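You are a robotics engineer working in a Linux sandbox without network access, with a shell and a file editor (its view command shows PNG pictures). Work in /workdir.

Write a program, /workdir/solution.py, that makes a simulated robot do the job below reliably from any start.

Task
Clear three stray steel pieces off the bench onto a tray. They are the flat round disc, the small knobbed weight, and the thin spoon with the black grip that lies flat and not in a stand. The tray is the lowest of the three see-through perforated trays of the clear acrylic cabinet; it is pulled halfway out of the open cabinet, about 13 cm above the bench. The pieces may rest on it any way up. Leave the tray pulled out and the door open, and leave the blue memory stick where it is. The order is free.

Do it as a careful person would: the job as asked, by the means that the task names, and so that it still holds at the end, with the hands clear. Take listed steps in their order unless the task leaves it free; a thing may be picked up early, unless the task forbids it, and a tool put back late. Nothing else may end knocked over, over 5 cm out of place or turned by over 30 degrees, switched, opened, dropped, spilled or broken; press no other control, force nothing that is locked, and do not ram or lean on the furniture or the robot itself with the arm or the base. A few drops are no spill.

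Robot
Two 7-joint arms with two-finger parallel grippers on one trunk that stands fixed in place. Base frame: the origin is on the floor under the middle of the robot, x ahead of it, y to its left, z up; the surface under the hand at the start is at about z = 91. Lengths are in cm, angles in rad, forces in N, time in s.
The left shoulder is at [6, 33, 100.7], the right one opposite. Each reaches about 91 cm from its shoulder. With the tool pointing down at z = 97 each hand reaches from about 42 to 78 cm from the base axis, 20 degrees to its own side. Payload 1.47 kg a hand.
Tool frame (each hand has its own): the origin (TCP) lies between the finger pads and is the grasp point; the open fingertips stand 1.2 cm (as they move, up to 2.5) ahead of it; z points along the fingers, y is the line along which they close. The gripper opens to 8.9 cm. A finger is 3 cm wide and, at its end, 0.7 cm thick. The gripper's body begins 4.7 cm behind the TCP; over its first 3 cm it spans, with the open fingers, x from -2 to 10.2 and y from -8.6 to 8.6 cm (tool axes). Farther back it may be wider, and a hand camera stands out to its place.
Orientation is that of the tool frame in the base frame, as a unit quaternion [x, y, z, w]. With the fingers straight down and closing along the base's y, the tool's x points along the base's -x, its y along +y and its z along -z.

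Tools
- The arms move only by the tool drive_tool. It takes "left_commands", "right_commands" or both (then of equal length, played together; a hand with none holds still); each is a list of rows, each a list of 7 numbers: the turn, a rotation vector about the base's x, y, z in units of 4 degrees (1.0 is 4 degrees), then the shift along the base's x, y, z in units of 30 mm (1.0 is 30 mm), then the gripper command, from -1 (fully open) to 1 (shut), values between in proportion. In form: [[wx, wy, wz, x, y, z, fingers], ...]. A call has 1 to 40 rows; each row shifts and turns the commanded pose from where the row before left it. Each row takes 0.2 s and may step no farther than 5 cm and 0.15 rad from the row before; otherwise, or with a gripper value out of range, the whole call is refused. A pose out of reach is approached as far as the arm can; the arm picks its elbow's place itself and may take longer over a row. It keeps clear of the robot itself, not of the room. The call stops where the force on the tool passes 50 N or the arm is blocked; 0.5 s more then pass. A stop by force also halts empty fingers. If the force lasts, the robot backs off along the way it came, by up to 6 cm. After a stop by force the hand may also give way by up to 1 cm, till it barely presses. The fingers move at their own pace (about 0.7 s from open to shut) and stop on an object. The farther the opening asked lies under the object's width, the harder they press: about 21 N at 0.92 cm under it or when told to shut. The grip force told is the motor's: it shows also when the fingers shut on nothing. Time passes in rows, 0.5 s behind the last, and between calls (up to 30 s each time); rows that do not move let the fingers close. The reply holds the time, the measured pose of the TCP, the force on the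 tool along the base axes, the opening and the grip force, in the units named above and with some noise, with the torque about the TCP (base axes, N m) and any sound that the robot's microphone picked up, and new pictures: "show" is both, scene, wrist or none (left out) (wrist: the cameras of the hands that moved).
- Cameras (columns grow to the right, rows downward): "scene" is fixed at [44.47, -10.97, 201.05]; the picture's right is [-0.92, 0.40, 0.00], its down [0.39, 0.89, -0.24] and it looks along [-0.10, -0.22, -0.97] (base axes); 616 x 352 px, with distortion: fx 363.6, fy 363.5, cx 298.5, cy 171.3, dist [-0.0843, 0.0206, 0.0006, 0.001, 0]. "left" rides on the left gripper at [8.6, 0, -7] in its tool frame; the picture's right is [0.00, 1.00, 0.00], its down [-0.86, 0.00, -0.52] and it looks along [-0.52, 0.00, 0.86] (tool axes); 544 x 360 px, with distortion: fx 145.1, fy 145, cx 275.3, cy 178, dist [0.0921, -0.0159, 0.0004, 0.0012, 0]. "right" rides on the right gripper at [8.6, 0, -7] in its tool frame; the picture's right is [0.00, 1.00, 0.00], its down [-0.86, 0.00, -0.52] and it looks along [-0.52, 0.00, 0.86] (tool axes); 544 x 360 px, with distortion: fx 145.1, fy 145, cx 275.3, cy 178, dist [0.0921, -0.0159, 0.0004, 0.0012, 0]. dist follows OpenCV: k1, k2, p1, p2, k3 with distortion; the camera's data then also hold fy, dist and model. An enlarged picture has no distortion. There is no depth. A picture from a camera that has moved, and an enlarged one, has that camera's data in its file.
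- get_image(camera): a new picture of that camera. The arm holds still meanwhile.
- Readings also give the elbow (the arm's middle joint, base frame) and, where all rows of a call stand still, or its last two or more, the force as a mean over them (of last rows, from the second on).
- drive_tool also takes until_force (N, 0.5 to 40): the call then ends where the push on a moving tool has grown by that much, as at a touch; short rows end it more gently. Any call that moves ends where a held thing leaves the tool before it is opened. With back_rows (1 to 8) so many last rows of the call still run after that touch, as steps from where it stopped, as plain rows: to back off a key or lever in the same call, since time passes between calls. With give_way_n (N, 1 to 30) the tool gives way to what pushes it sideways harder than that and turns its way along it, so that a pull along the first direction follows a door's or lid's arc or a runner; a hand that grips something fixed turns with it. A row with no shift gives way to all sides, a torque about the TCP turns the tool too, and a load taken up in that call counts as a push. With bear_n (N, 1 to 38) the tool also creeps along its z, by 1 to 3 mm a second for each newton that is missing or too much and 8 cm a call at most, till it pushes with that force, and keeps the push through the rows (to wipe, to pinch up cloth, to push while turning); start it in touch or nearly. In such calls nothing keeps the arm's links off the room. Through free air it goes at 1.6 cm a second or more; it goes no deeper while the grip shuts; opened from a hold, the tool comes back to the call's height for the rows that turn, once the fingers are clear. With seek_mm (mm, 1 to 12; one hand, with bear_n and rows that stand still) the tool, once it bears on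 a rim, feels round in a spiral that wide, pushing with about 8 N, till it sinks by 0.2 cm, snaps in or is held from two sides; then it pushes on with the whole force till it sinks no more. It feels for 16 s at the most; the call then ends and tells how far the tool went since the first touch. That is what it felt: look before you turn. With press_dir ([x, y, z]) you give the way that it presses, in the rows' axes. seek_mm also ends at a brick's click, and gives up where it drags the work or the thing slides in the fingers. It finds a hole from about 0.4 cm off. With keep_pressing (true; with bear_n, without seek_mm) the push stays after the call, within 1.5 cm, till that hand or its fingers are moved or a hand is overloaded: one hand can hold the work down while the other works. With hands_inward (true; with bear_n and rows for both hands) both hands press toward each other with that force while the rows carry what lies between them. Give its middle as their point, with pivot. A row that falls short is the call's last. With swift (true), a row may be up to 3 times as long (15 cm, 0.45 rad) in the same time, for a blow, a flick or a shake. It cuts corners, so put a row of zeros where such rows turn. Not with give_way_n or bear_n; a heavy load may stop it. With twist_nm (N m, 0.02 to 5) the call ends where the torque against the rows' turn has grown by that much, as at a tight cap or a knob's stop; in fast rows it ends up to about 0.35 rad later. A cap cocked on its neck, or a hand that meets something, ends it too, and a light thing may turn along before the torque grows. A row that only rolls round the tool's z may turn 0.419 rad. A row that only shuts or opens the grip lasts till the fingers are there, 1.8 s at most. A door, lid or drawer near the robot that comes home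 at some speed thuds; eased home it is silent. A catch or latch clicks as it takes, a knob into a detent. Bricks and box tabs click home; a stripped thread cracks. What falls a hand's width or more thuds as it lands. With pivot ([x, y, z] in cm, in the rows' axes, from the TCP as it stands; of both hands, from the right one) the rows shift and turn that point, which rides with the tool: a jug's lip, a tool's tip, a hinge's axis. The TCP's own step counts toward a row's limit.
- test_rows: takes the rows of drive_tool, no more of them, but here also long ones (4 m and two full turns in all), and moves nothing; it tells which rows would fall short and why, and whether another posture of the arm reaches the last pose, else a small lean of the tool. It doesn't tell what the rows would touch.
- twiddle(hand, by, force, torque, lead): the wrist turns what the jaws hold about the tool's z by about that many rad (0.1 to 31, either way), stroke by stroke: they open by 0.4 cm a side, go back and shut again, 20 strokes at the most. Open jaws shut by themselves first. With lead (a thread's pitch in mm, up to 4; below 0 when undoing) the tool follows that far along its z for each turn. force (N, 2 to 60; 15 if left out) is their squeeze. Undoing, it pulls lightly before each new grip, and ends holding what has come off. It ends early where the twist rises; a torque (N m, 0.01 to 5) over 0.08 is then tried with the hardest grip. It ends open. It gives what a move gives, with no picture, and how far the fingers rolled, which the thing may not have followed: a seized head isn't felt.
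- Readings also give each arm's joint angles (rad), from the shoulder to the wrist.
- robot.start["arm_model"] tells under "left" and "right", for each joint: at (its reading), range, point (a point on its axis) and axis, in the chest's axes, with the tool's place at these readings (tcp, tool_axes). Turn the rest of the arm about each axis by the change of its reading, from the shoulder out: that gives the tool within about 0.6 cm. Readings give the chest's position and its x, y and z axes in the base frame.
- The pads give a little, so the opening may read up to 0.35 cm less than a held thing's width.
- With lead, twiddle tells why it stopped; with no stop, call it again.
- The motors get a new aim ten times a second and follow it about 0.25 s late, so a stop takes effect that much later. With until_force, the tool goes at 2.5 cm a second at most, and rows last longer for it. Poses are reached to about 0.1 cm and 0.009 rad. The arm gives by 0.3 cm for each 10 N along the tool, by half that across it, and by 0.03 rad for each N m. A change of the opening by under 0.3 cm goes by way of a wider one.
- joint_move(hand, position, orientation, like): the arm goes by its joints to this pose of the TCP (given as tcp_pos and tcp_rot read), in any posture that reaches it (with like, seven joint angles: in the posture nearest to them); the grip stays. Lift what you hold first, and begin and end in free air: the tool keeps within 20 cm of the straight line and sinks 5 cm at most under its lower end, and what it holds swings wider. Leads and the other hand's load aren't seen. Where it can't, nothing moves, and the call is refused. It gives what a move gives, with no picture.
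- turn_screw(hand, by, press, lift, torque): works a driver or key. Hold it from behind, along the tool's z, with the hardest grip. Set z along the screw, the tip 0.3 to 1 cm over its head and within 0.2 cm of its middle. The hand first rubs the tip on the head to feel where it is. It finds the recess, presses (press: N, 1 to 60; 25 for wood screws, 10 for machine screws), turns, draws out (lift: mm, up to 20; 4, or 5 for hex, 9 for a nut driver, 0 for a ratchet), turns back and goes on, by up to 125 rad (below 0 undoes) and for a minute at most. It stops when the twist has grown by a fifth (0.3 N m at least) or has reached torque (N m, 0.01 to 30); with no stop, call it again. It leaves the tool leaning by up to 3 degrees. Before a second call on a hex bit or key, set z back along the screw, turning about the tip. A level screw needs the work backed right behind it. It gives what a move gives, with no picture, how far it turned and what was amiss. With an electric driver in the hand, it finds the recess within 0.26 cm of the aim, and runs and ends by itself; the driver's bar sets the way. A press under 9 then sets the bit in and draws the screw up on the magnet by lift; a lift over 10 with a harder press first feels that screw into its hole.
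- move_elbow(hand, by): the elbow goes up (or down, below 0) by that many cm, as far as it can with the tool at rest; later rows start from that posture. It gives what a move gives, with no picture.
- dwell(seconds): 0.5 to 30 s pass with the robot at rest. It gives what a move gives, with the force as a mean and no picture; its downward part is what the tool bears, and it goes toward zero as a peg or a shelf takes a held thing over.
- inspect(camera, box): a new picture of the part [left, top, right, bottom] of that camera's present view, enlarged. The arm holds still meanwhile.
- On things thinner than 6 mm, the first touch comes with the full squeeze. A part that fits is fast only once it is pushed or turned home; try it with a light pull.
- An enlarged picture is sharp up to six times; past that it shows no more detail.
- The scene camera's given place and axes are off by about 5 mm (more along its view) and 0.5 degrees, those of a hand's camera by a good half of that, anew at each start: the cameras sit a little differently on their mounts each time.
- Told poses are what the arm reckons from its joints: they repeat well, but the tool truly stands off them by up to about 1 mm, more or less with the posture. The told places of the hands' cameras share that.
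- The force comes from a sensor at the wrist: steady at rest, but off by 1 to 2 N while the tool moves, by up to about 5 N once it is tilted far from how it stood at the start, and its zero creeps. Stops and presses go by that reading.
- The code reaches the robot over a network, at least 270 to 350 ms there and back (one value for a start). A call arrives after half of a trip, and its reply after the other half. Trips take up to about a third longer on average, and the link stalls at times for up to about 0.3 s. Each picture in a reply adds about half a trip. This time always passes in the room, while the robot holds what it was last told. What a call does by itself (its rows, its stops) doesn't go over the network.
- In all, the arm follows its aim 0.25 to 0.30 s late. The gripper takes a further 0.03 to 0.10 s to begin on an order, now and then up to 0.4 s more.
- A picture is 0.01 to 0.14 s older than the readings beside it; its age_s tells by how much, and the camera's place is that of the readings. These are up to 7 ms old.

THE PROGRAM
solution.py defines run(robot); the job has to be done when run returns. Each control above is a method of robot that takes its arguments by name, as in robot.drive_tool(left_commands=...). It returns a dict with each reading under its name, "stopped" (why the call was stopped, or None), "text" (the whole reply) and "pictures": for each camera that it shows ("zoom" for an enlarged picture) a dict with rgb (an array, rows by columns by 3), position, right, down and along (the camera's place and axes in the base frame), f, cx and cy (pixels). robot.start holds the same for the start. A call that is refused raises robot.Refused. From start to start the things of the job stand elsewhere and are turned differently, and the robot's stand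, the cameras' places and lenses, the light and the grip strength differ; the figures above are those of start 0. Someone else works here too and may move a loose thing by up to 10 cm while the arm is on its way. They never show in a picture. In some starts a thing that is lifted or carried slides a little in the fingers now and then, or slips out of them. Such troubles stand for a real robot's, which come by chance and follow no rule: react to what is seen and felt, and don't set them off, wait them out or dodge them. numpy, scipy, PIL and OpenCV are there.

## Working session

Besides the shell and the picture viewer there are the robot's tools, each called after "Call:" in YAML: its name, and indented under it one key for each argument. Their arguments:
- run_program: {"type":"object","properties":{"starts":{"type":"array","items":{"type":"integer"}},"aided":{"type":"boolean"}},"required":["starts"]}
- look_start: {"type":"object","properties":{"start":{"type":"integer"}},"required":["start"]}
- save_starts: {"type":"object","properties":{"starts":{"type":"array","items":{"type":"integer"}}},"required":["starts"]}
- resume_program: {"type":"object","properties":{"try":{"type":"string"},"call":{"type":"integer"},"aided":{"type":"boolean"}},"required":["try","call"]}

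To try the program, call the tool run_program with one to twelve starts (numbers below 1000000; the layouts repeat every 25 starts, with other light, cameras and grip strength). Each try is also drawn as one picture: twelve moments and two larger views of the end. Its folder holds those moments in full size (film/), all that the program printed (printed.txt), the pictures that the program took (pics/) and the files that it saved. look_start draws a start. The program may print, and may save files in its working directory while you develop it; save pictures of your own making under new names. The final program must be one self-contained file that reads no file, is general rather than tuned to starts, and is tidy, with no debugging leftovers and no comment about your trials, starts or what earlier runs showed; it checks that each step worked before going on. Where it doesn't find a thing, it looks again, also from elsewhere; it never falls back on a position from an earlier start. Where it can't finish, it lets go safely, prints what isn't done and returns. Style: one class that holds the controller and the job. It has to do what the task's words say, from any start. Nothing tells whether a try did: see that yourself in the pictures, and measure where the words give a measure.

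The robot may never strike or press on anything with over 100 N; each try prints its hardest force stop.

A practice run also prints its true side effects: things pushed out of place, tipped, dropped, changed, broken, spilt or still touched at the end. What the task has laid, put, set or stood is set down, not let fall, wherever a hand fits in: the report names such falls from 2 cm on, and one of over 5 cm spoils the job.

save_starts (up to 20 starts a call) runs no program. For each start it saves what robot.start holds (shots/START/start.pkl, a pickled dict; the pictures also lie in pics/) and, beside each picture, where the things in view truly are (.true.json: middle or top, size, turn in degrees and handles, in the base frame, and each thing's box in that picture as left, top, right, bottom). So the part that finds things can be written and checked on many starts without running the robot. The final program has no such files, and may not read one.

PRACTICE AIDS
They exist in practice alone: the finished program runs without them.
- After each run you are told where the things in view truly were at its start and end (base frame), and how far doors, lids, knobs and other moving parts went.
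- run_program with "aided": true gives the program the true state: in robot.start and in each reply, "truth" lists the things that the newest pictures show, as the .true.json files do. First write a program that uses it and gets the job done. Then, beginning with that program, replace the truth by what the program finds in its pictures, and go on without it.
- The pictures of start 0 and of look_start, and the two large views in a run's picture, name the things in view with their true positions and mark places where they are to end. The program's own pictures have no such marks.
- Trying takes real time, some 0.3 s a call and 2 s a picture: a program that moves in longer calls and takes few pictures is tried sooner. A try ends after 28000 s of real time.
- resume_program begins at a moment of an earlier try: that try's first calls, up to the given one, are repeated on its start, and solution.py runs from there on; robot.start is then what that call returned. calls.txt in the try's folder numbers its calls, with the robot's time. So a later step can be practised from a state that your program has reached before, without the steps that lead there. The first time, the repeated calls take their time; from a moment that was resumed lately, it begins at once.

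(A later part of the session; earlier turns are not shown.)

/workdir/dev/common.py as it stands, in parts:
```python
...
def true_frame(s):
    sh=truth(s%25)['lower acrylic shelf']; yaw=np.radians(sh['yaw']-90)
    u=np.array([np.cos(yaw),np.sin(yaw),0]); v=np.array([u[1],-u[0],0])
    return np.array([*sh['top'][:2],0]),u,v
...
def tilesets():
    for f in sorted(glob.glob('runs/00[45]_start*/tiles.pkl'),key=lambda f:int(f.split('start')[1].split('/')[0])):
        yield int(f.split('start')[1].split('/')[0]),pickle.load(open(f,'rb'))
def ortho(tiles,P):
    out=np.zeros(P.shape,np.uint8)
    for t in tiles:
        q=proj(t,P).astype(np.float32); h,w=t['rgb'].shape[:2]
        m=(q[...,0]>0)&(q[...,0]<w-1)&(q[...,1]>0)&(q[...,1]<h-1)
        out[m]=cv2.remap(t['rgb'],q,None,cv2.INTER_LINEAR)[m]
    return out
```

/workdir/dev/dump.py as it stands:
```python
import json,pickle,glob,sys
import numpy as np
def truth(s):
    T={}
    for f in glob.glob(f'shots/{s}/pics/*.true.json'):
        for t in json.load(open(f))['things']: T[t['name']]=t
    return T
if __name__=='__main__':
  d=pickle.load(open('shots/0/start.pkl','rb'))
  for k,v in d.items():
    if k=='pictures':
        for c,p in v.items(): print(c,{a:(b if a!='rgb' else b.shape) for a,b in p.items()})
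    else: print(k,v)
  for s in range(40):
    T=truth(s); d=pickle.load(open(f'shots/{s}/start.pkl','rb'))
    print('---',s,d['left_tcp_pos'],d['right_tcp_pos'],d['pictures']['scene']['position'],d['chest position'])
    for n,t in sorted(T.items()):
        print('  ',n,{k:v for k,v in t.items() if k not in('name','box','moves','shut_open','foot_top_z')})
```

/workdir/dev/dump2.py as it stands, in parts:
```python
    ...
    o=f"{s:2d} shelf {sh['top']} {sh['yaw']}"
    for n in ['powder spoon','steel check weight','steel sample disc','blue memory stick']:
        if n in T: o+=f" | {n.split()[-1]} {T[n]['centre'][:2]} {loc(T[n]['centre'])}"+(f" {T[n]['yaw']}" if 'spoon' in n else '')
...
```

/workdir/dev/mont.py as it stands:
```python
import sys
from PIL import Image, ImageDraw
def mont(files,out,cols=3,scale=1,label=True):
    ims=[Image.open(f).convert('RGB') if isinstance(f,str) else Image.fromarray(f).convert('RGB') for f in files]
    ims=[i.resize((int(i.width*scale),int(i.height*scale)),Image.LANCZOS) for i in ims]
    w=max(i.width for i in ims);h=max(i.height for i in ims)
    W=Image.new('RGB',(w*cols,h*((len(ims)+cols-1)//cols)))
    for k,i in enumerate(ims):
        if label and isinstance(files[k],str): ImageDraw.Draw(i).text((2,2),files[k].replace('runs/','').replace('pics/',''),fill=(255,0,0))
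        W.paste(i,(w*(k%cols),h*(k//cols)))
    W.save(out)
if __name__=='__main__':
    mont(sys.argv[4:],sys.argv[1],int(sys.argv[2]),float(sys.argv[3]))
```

View /tmp/e104.png

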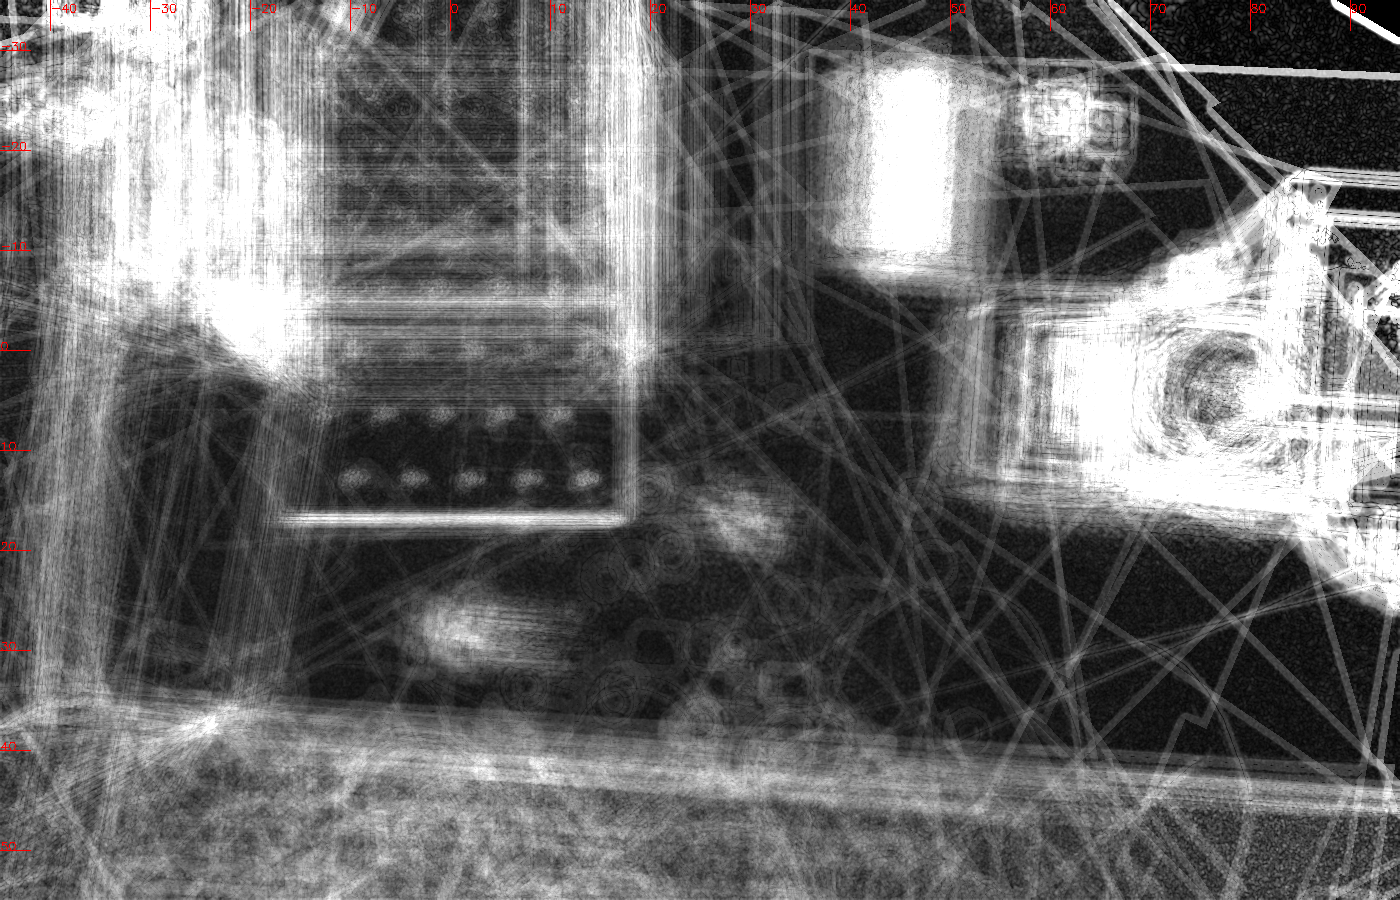

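View /tmp/e91.png

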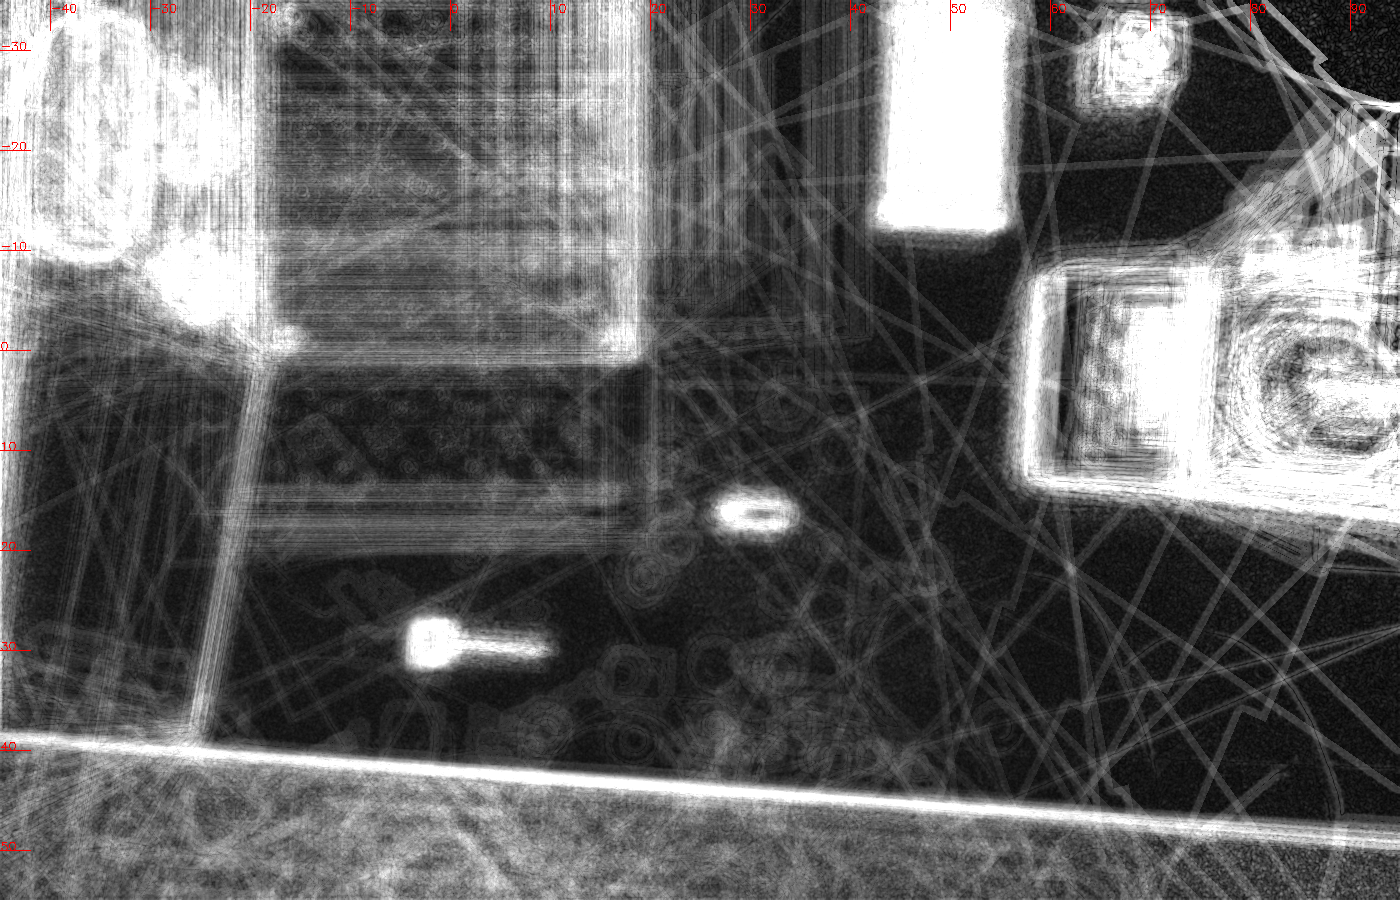

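```bash
cd /workdir; cat > dev/o2.py <<'E'
from common import *
ims=[];ps=[]
for s,d in tilesets():
    c,u,v=true_frame(s)
    U,V=np.meshgrid(np.arange(-3,22,.1),np.arange(-23,23,.1),indexing='ij')
    P=c+U[...,None]*u+V[...,None]*v+[0,0,104.2]
    o=ortho(d['tiles'],P)
    g=np.log(o.mean(2).astype(np.float32)+10)
    e=(128+1200*(g-cv2.GaussianBlur(g,(0,0),8))).clip(0,255).astype(np.uint8)
    cv2.putText(e,str(s),(2,12),0,.5,0); ims.append(e)
    T=truth(s)
    for n in ('steel sample disc','steel check weight'):
        U,V=np.meshgrid(np.arange(-5,5,.07),np.arange(-5,5,.07),indexing='ij')
        P=np.array(T[n]['centre'])+U[...,None]*u+V[...,None]*v
        ps.append(ortho(d['tiles'],P))
mont(ims,'/tmp/a.png',4); mont(ps,'/tmp/b.png',12)
E
python3 dev/o2.py 2>&1 | tail -3
```

```text
(no output)
```

View /tmp/a.png

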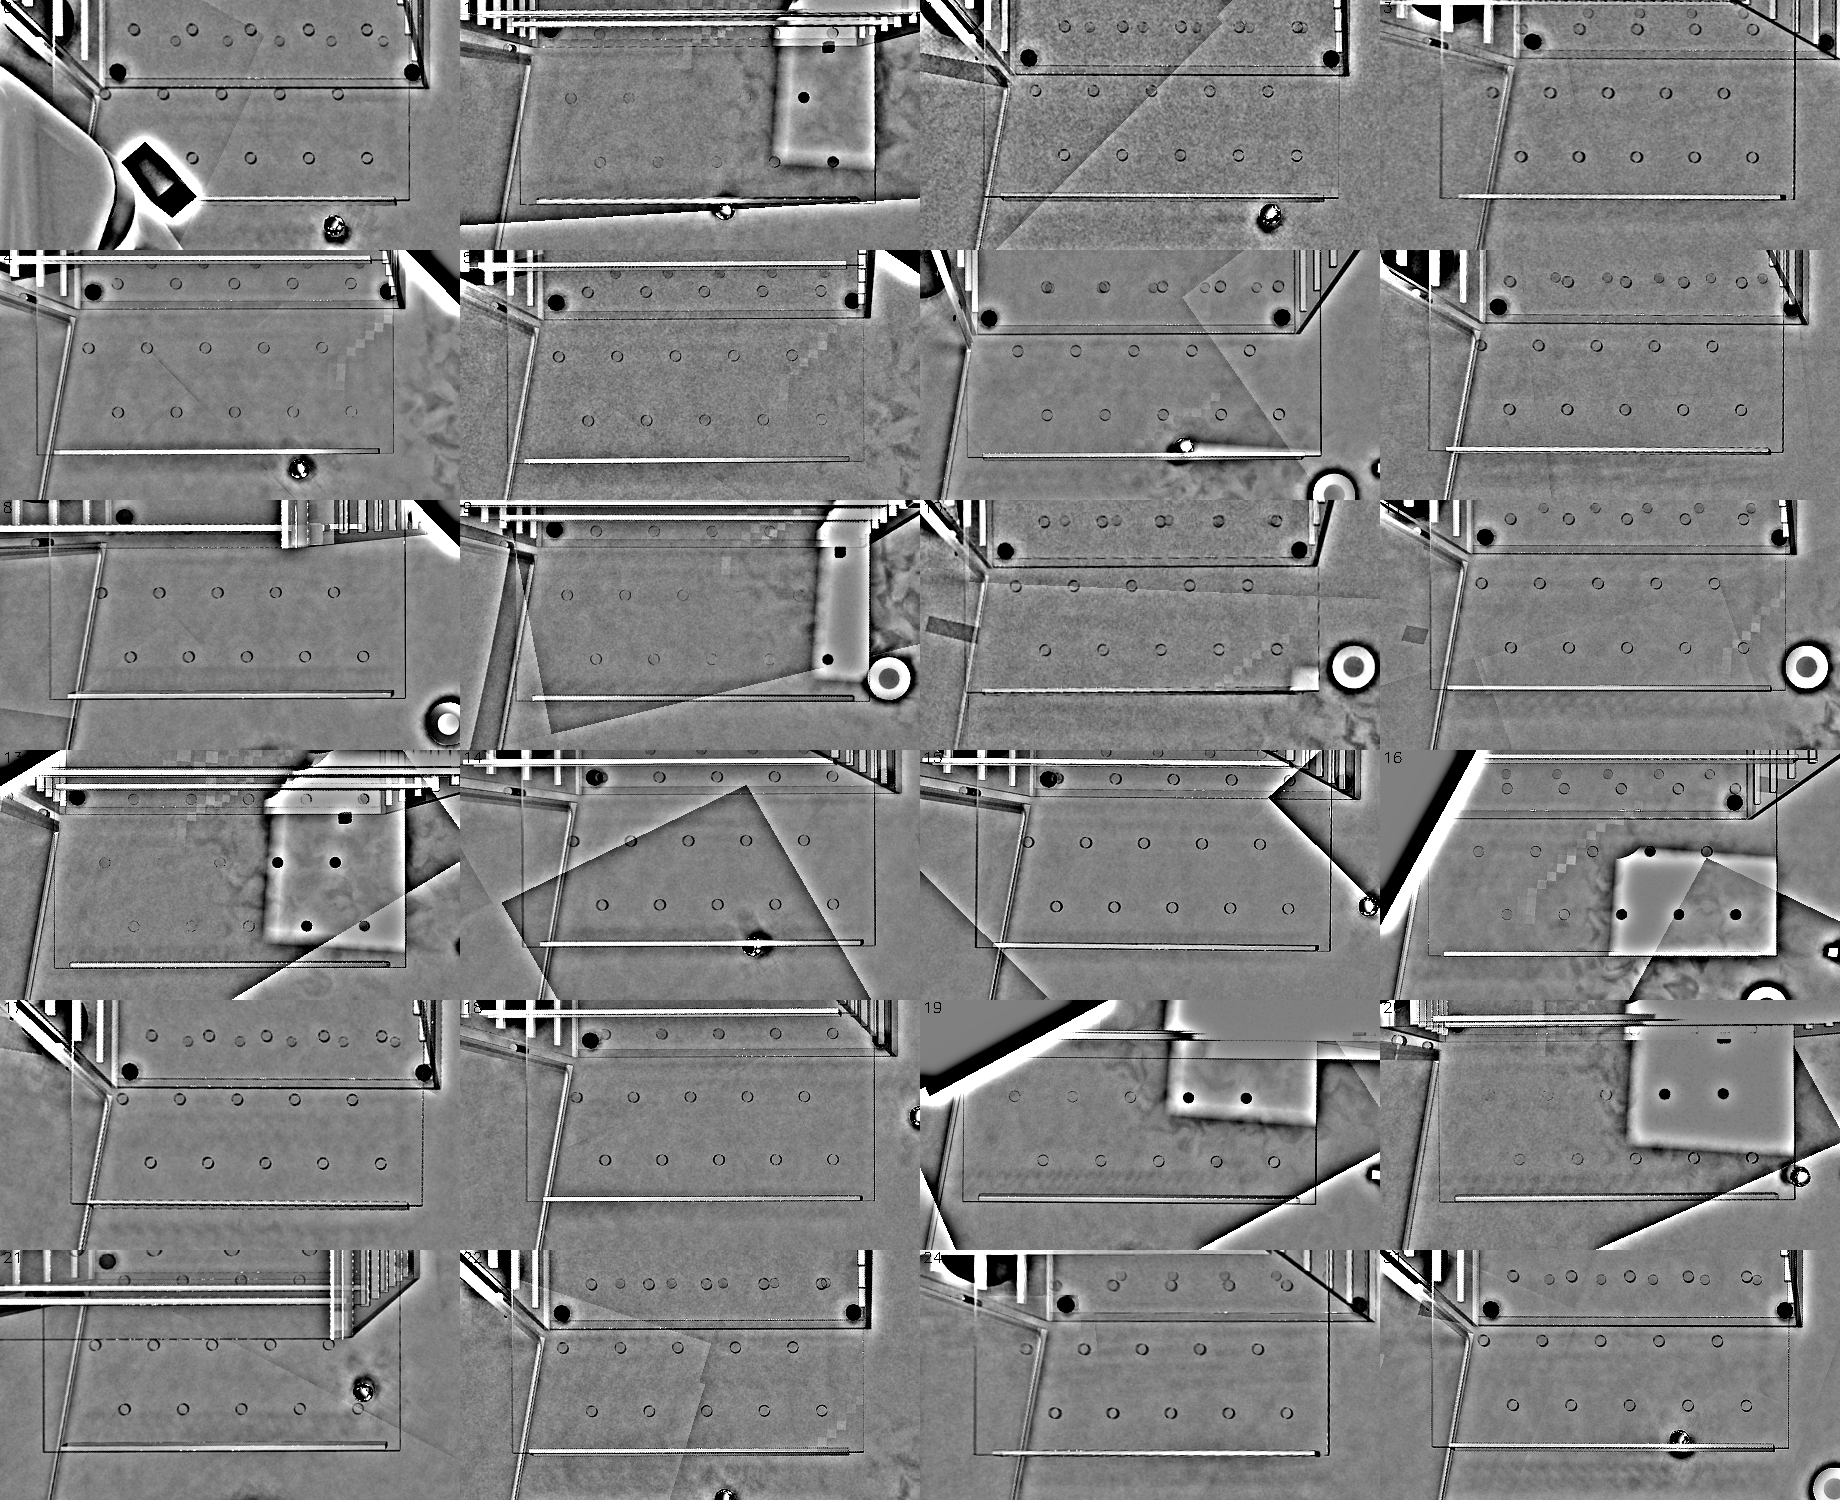

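View /tmp/b.png

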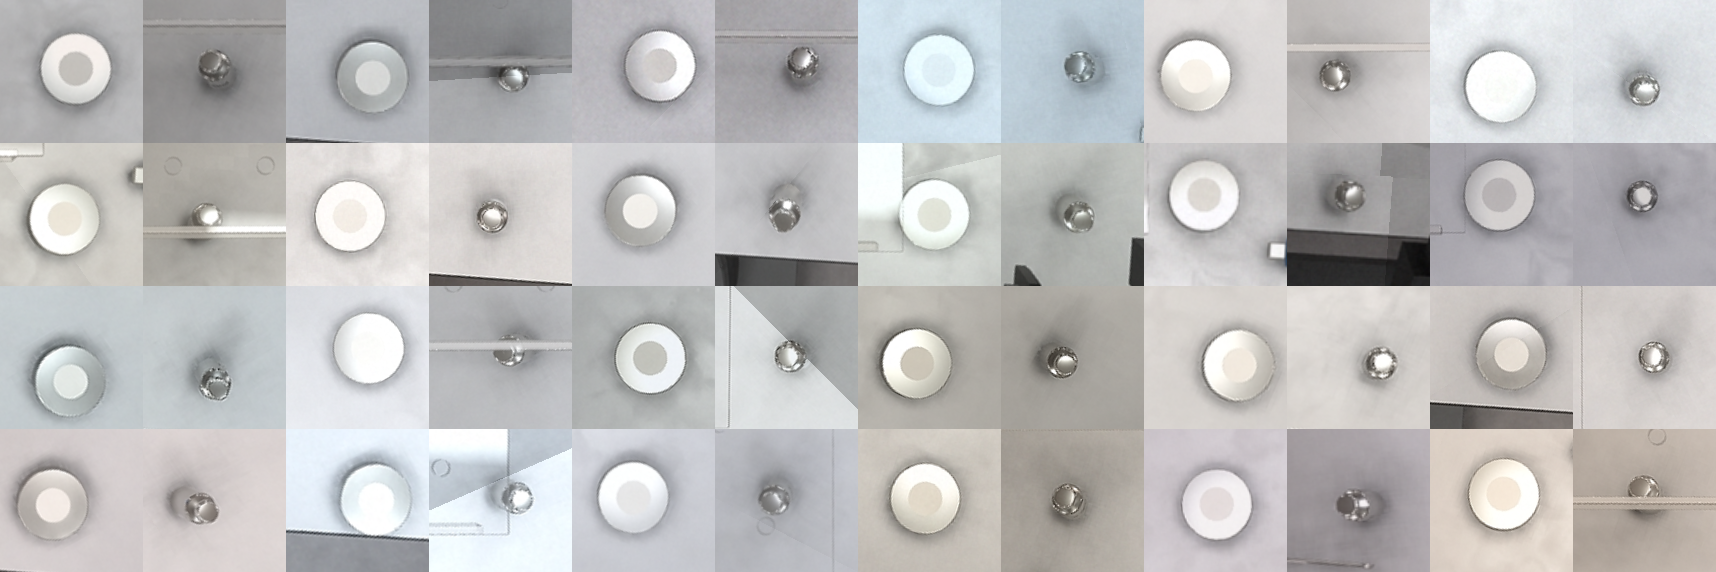

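```bash
cd /workdir
cat > solution.py <<'E'
import pickle, numpy as np
from scipy.spatial.transform import Rotation as Ro
def ori(head,tilt):
    # tool x heading (deg), tilt>0 : camera side goes under
    return Ro.from_euler('z',head,degrees=True)*Ro.from_euler('y',tilt,degrees=True)*Ro.from_euler('x',180,degrees=True)
def run(robot):
    st=dict(robot.start); log=[]
    def go(h,p,R,g=-1,parts=1,**k):
        p0=np.array(st[h+'_tcp_pos']);R0=Ro.from_quat(st[h+'_tcp_rot'])
        w=(R*R0.inv()).as_rotvec()/parts; d=(np.array(p)-p0)/parts
        n=int(max(np.linalg.norm(w)/.14,np.linalg.norm(d)/3))+1
        for i in range(parts):
            r=robot.drive_tool(**{h+'_commands':[[*(np.degrees(w)/4/n),*(d/3/n),g]]*n},**k)
            st.update(r); log.append({k:v for k,v in r.items() if k!='pictures'})
            print(h,r['t'],n,r['stopped'],r[h+'_tcp_pos'],r[h+'_joint angles'],r[h+'_elbow'])
        print([l for l in r['text'].split('\n') if not l.startswith(('left_','right_','chest','t:'))])
    def zoom(P,half):
        p=robot.start['pictures']['scene']; d=np.array(P)-p['position']; z=d@p['along']
        x=p['cx']+p['f']*(d@p['right'])/z; y=p['cy']+p['f']*(d@p['down'])/z
        r=robot.inspect(camera='scene',box=[int(max(0,x-half*1.75)),int(max(0,y-half)),int(min(616,x+half*1.75)),int(min(352,y+half))])
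        log.append(dict(pic=r['pictures']['zoom'],st={k:v for k,v in st.items() if 'tcp' in k or 'joint a' in k}))
    go('right',[25,-28,130],ori(180,0),parts=2)
    go('left',[45,18,120],ori(90,0),parts=4)
    go('left',[45,18,120],ori(0,0),parts=4)
    go('left',[42,0,125],ori(0,0),parts=2)
    R=Ro.from_matrix(np.array([[1,0,0],[0,0,1],[0,-1,0]]).T)
    go('left',[38,-10,130],R,parts=4)
    zoom([40,-1,130],90); zoom([40,10,130],170)
    R=Ro.from_matrix(np.array([[0,0,1],[-1,0,0],[0,-1,0]]).T)
    go('left',[38,-10,130],R,g=-0.1,parts=4)
    zoom([40,-1,130],90)
    go('left',[45,18,120],ori(0,0),parts=4)
    go('left',[65,15,100],ori(-15,-20),parts=4)
    robot.get_image(camera='left');robot.inspect(camera='left',box=[185,70,365,190])
    go('left',[55,0,112],ori(-35,-30),parts=4)
    robot.get_image(camera='left');robot.inspect(camera='left',box=[185,70,365,190])
    go('left',[73,0,112],ori(-35,-35),parts=4)
    robot.get_image(camera='left')
    go('left',[55,0,112],ori(-35,-30),parts=2)
    go('left',[50,5,112],ori(60,0),parts=4)
    go('left',[55,0,112],ori(180,30),parts=4)
    go('left',[60,-2,100],ori(180,30),parts=2)
    robot.get_image(camera='left');robot.inspect(camera='left',box=[185,70,365,190])
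    go('left',[66,-2.3,96],ori(180,30),parts=1)
    robot.get_image(camera='left');robot.inspect(camera='left',box=[185,90,365,210])
    pickle.dump(dict(start=robot.start,log=log),open('log.pkl','wb'))
E
```

```text
(no output)
```

Call:
run_program:
  starts: [6]
  aided: true

```text
start 6: the program ran to its end; ended at 77 s after 61 calls; force stops 0; side effects: none; picture: runs/006_start6/film.png
truly, at the start (base frame, cm): powder spoon middle [58.0, -3.0, 92.4], turned 91.0 degrees; lower acrylic shelf top [87.2, -8.4, 104.2], turned -94.0 degrees; steel sample disc middle [69.6, 15.1, 91.4], turned -20.0 degrees; steel check weight middle [73.4, -2.3, 93.0], turned 173.0 degrees; acrylic cabinet door middle [65.5, -28.9, 116.3], turned to 100.0 degrees (shut 0.0, open 100.0)
truly, at the end (base frame, cm): powder spoon middle [58.0, -3.0, 92.4], turned 91.0 degrees; lower acrylic shelf top [87.2, -8.4, 104.2], turned -94.0 degrees; steel sample disc middle [69.6, 15.1, 91.4], turned -20.0 degrees; steel check weight middle [73.4, -2.3, 93.0], turned 173.0 degrees; lower acrylic tray middle [86.4, -8.4, 103.9], slid to 17.0 (shut 0.0, open 17.0); blue memory stick middle [73.0, 22.8, 91.5], turned -90.0 degrees; acrylic cabinet door middle [65.5, -28.9, 116.3], turned to 100.0 degrees (shut 0.0, open 100.0); black dust blower middle [91.5, -32.8, 98.0], turned -90.0 degrees
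truly, parts that move: acrylic cabinet door turns from 0 (shut) to 100 (open) degrees: 100 at the start, 100 to 100 on the way, 100 at the end; lower acrylic tray slides from 0 (shut) to 170 (open) mm: 170 at the start, 170 to 170 on the way, 170 at the end; middle acrylic tray slides from 0 (shut) to 170 (open) mm: 0 at the start, 0 to 0 on the way, 0 at the end; top acrylic tray slides from 0 (shut) to 170 (open) mm: 0 at the start, 0 to 0 on the way, 0 at the end
9]
left 50.2 2 None [64.09, 0.01, 112.02] [2.637, -0.684, -1.688, 1.482, -0.871, 1.025, 0.367] [25.09, 37.61, 123.01]
left 51.4 2 None [68.58, 0.01, 111.97] [2.793, -0.775, -1.789, 1.281, -0.906, 1.065, 0.288] [27.81, 35.5, 120.79]
left 52.6 2 None [73.03, -0.01, 111.9] [2.936, -0.873, -1.862, 1.059, -0.942, 1.089, 0.204] [29.91, 32.9, 118.4]
["left joints allow a turn about the tool's z of: [3.316, -2.967]"]
left 54.7 4 None [63.99, 0.03, 111.94] [2.637, -0.682, -1.686, 1.484, -0.874, 1.028, 0.365] [25.12, 37.6, 123.12]
left 56.5 4 None [54.99, -0.08, 111.99] [2.33, -0.555, -1.403, 1.766, -0.784, 1.016, 0.466] [19.9, 40.11, 126.11]
["left joints allow a turn about the tool's z of: [3.665, -3.665]"]
left 58.3 4 None [53.8, 1.3, 112.06] [2.374, -0.419, -1.48, 1.691, -0.648, 1.15, 0.812] [17.9, 37.2, 127.71]
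left 60.0 4 None [52.53, 2.51, 112.06] [2.525, -0.335, -1.66, 1.583, -0.517, 1.316, 1.138] [17.19, 34.5, 128.19]
left 61.6 4 None [51.38, 3.84, 111.98] [2.693, -0.354, -1.82, 1.457, -0.452, 1.501, 1.501] [18.39, 33.3, 127.71]
left 63.2 4 None [50.01, 5.07, 112.04] [2.761, -0.384, -1.906, 1.368, -0.36, 1.635, 1.854] [19.5, 33.08, 127.2]
["left joints allow a turn about the tool's z of: [5.236, -1.222]"]
left 65.0 4 None [51.28, 3.79, 111.94] [2.616, -0.236, -1.897, 1.531, -0.209, 1.379, 2.276] [15.8, 32.99, 128.8]
left 66.6 4 None [52.49, 2.56, 112.01] [2.555, -0.059, -1.936, 1.676, -0.084, 1.138, 2.712] [11.7, 30.9, 129.79]
left 68.2 4 None [53.32, 1.74, 112.0] [2.941, -0.012, -2.32, 1.724, -0.119, 1.035, 3.067] [10.59, 29.99, 130.01]
left 69.2 4 None [53.3, 1.9, 112.03] [2.936, -0.007, -2.318, 1.728, -0.113, 1.035, 3.061] [10.5, 29.99, 130.01]
['left hand out of reach, approached as far as the arm can: row 1 (row 1: joint 1, 7 at its end (1 is at the shoulder); short by 0.5 cm and 0.122 rad)', "left joints allow a turn about the tool's z of: [6.109, 0.0]"]
left 71.6 3 None [56.78, 0.12, 105.97] [1.857, 0.524, -1.475, 1.777, 0.489, 0.88, 3.067] [6.79, 17.09, 125.81]
left 73.8 3 None [59.83, -2.0, 99.82] [1.583, 1.648, -2.07, 1.674, 1.641, 1.546, 3.068] [10.31, 3.5, 100.89]
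["left joints allow a turn about the tool's z of: [6.109, 0.0]"]
left 75.6 3 None [59.82, -2.0, 99.86] [1.581, 1.644, -2.07, 1.674, 1.642, 1.55, 3.063] [10.29, 3.51, 101.09]
['left hand out of reach, approached as far as the arm can: row 1 (row 1: joint 7 at its end (1 is at the shoulder); short by 2.6 cm and 0.035 rad)', "left joints allow a turn about the tool's z of: [6.109, 0.0]"]
```

```bash
cd /workdir; cut -c1-400 runs/006_start6/printed.txt; python3 dev/mont.py /tmp/a.png 3 1 $(ls runs/006_start6/pics/*.png | tail -n +4)
```

```text
right 1.3 3 None [26.51, -21.76, 130.17] [0.934, -0.478, -0.209, 1.433, -0.117, 2.176, -2.459] [1.6, -40.8, 129.11]
right 2.7 3 None [24.96, -28.02, 129.95] [0.92, -0.611, -0.251, 1.499, -0.182, 2.229, -2.539] [-0.59, -43.82, 127.59]
["right joints allow a turn about the tool's z of: [6.283, -1.745]"]
left 4.2 3 None [37.3, 18.04, 120.18] [1.37, -0.457, -0.616, 1.684, -0.265, 1.829, -2.801] [7.21, 42.5, 128.9]
left 5.7 3 None [39.85, 17.96, 120.09] [1.801, -0.569, -0.866, 1.606, -0.447, 1.894, -3.061] [12.89, 44.71, 127.21]
left 7.2 3 None [42.34, 17.9, 120.01] [2.491, -1.063, -0.771, 1.454, -0.976, 2.311, -3.056] [27.1, 44.49, 118.21]
left 8.4 3 None [43.38, 17.97, 119.98] [2.883, -1.3, -0.457, 1.372, -1.358, 2.688, -3.058] [32.71, 37.6, 113.1]
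['left hand out of reach, approached as far as the arm can: row 2 (row 2: joint 7 at its end (1 is at the shoulder); short by 0.7 cm and 0.105 rad)', "left joints allow a turn about the tool's z of: [0.0, -6.283]"]
left 9.4 4 None [43.38, 17.97, 119.99] [2.908, -1.309, -0.435, 1.368, -1.384, 2.714, -3.06] [32.91, 37.09, 112.9]
left 10.5 4 None [43.37, 17.97, 119.98] [2.908, -1.309, -0.435, 1.368, -1.384, 2.714, -3.06] [32.79, 37.09, 112.91]
left 11.5 4 None [43.37, 17.97, 119.98] [2.908, -1.309, -0.435, 1.368, -1.384, 2.714, -3.06] [32.91, 37.1, 112.9]
left 12.6 4 None [43.37, 17.97, 119.98] [2.908, -1.309, -0.435, 1.368, -1.384, 2.714, -3.06] [32.91, 37.1, 112.9]
['left hand out of reach, approached as far as the arm can: row 1 (row 1: joint 7 at its end (1 is at the shoulder); short by 0.1 cm and 0.105 rad)', "left joints allow a turn about the tool's z of: [0.0, -6.283]"]
left 13.6 7 None [43.37, 17.97, 119.98] [2.908, -1.309, -0.435, 1.368, -1.384, 2.714, -3.06] [32.91, 37.1, 112.9]
left 14.6 7 None [43.37, 17.97, 119.98] [2.908, -1.309, -0.435, 1.368, -1.384, 2.714, -3.06] [32.91, 37.1, 112.9]
['left hand out of reach, approached as far as the arm can: row 1 (row 1: joint 7 at its end (1 is at the shoulder); short by 1.3 cm and 0.122 rad)', "left joints allow a turn about the tool's z of: [0.0, -6.283]"]
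left 15.7 4 None [43.37, 17.97, 119.98] [2.908, -1.309, -0.435, 1.368, -1.384, 2.714, -3.06] [32.91, 37.1, 112.9]
left 16.7 4 None [43.37, 17.97, 119.98] [2.908, -1.309, -0.435, 1.368, -1.384, 2.714, -3.06] [32.91, 37.1, 112.9]
left 17.7 4 None [43.37, 17.97, 119.98] [2.908, -1.309, -0.435, 1.368, -1.384, 2.714, -3.06] [32.91, 37.1, 112.9]
left 18.7 4 None [43.37, 17.97, 119.98] [2.908, -1.309, -0.435, 1.368, -1.384, 2.714, -3.06] [32.91, 37.1, 112.9]
['left hand out of reach, approached as far as the arm can: row 1 (row 1: joint 7 at its end (1 is at the shoulder); short by 1.9 cm and 0.14 rad)', "left joints allow a turn about the tool's z of: [0.0, -6.283]"]
left 21.9 6 None [42.12, 10.96, 122.54] [3.037, -1.133, -0.663, 0.791, -0.997, 2.552, -2.447] [30.99, 32.4, 116.91]
left 23.9 6 None [40.71, 3.95, 125.08] [2.896, -1.408, -0.703, 1.148, -0.634, 1.998, -1.682] [34.19, 36.61, 109.4]
left 26.1 6 None [39.45, -3.1, 127.54] [2.684, -1.662, -0.803, 1.772, -0.684, 1.18, -1.051] [34.1, 42.6, 101.7]
left 28.3 6 None [38.05, -10.09, 130.08] [2.471, -1.328, -1.087, 2.11, -1.058, 0.269, -0.038] [30.7, 46.71, 110.09]
["left joints allow a turn about the tool's z of: [3.142, -4.712]"]
left 30.4 4 None [39.78, -3.07, 127.5] [2.091, -1.126, -0.906, 2.182, -0.922, 0.553, 0.375] [22.01, 52.7, 116.2]
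left 32.0 4 None [41.58, 4.01, 125.01] [1.897, -0.977, -0.757, 2.046, -0.721, 1.016, 0.574] [16.5, 52.8, 120.22]
left 33.7 4 None [43.26, 11.09, 122.52] [1.824, -0.75, -0.787, 1.784, -0.562, 1.463, 0.691] [13.88, 48.8, 124.7]
left 35.3 4 None [45.08, 18.07, 119.97] [1.927, -0.443, -1.119, 1.464, -0.419, 1.854, 0.723] [14.11, 41.2, 128.18]
["left joints allow a turn about the tool's z of: [4.363, -2.618]"]
left 36.8 3 None [50.0, 17.28, 115.04] [1.983, -0.482, -1.227, 1.593, -0.506, 1.635, 0.663] [15.3, 41.99, 127.5]
left 38.2 3 None [54.97, 16.52, 110.05] [2.075, -0.503, -1.389, 1.682, -0.581, 1.41, 0.6] [16.9, 42.11, 126.79]
left 39.7 3 None [59.97, 15.7, 105.0] [2.222, -0.574, -1.574, 1.726, -0.712, 1.215, 0.574] [19.81, 42.49, 125.31]
left 41.1 3 None [64.88, 14.9, 100.02] [2.372, -0.674, -1.756, 1.714, -0.862, 1.045, 0.552] [23.31, 42.5, 123.02]
["left joints allow a turn about the tool's z of: [3.665, -2.793]"]
left 43.2 2 None [62.54, 11.25, 103.05] [2.335, -0.628, -1.656, 1.758, -0.838, 1.026, 0.538] [21.9, 42.11, 124.2]
left 44.4 2 None [60.0, 7.54, 106.06] [2.297, -0.599, -1.548, 1.789, -0.815, 1.007, 0.511] [20.81, 41.81, 124.99]
left 45.6 2 None [57.59, 3.77, 109.14] [2.304, -0.588, -1.459, 1.782, -0.81, 1.019, 0.503] [20.41, 41.2, 125.4]
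left 46.8 2 None [55.12, 0.04, 112.14] [2.33, -0.564, -1.4, 1.761, -0.791, 1.023, 0.475] [20.0, 40.2, 125.89]
["left joints allow a turn about the tool's z of: [3.665, -3.665]"]
left 48.9 2 None [59.56, 0.01, 112.05] [2.489, -0.618, -1.557, 1.632, -0.833, 1.019, 0.422] [22.61, 39.09, 124.59]
left 50.2 2 None [64.09, 0.01, 112.02] [2.637, -0.684, -1.688, 1.482, -0.871, 1.025, 0.367] [25.09, 37.61, 123.01]
left 51.4 2 None [68.58, 0.01, 111.97] [2.793, -0.775, -1.789, 1.281, -0.906, 1.065, 0.288] [27.81, 35.5, 120.79]
left 52.6 2 None [73.03, -0.01, 111.9] [2.936, -0.873, -1.862, 1.059, -0.942, 1.089, 0.204] [29.91, 32.9, 118.4]
["left joints allow a turn about the tool's z of: [3.316, -2.967]"]
left 54.7 4 None [63.99, 0.03, 111.94] [2.637, -0.682, -1.686, 1.484, -0.874, 1.028, 0.365] [25.12, 37.6, 123.12]
left 56.5 4 None [54.99, -0.08, 111.99] [2.33, -0.555, -1.403, 1.766, -0.784, 1.016, 0.466] [19.9, 40.11, 126.11]
["left joints allow a turn about the tool's z of: [3.665, -3.665]"]
left 58.3 4 None [53.8, 1.3, 112.06] [2.374, -0.419, -1.48, 1.691, -0.648, 1.15, 0.812] [17.9, 37.2, 127.71]
left 60.0 4 None [52.53, 2.51, 112.06] [2.525, -0.335, -1.66, 1.583, -0.517, 1.316, 1.138] [17.19, 34.5, 128.19]
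left 61.6 4 None [51.38, 3.84, 111.98] [2.693, -0.354, -1.82, 1.457, -0.452, 1.501, 1.501] [18.39, 33.3, 127.71]
left 63.2 4 None [50.01, 5.07, 112.04] [2.761, -0.384, -1.906, 1.368, -0.36, 1.635, 1.854] [19.5, 33.08, 127.2]
["left joints allow a turn about the tool's z of: [5.236, -1.222]"]
left 65.0 4 None [51.28, 3.79, 111.94] [2.616, -0.236, -1.897, 1.531, -0.209, 1.379, 2.276] [15.8, 32.99, 128.8]
left 66.6 4 None [52.49, 2.56, 112.01] [2.555, -0.059, -1.936, 1.676, -0.084, 1.138, 2.712] [11.7, 30.9, 129.79]
left 68.2 4 None [53.32, 1.74, 112.0] [2.941, -0.012, -2.32, 1.724, -0.119, 1.035, 3.067] [10.59, 29.99, 130.01]
left 69.2 4 None [53.3, 1.9, 112.03] [2.936, -0.007, -2.318, 1.728, -0.113, 1.035, 3.061] [10.5, 29.99, 130.01]
['left hand out of reach, approached as far as the arm can: row 1 (row 1: joint 1, 7 at its end (1 is at the shoulder); short by 0.5 cm and 0.122 rad)', "left joints allow a turn about the tool's z of: [6.109, 0.0]"]
left 71.6 3 None [56.78, 0.12, 105.97] [1.857, 0.524, -1.475, 1.777, 0.489, 0.88, 3.067] [6.79, 17.09, 125.81]
left 73.8 3 None [59.83, -2.0, 99.82] [1.583, 1.648, -2.07, 1.674, 1.641, 1.546, 3.068] [10.31, 3.5, 100.89]
["left joints allow a turn about the tool's z of: [6.109, 0.0]"]
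left 75.6 3 None [59.82, -2.0, 99.86] [1.581, 1.644, -2.07, 1.674, 1.642, 1.55, 3.063] [10.29, 3.51, 101.09]
['left hand out of reach, approached as far as the arm can: row 1 (row 1: joint 7 at its end (1 is at the shoulder); short by 2.6 cm and 0.035 rad)', "left joints allow a turn about the tool's z of: [6.109, 0.0]"]
```

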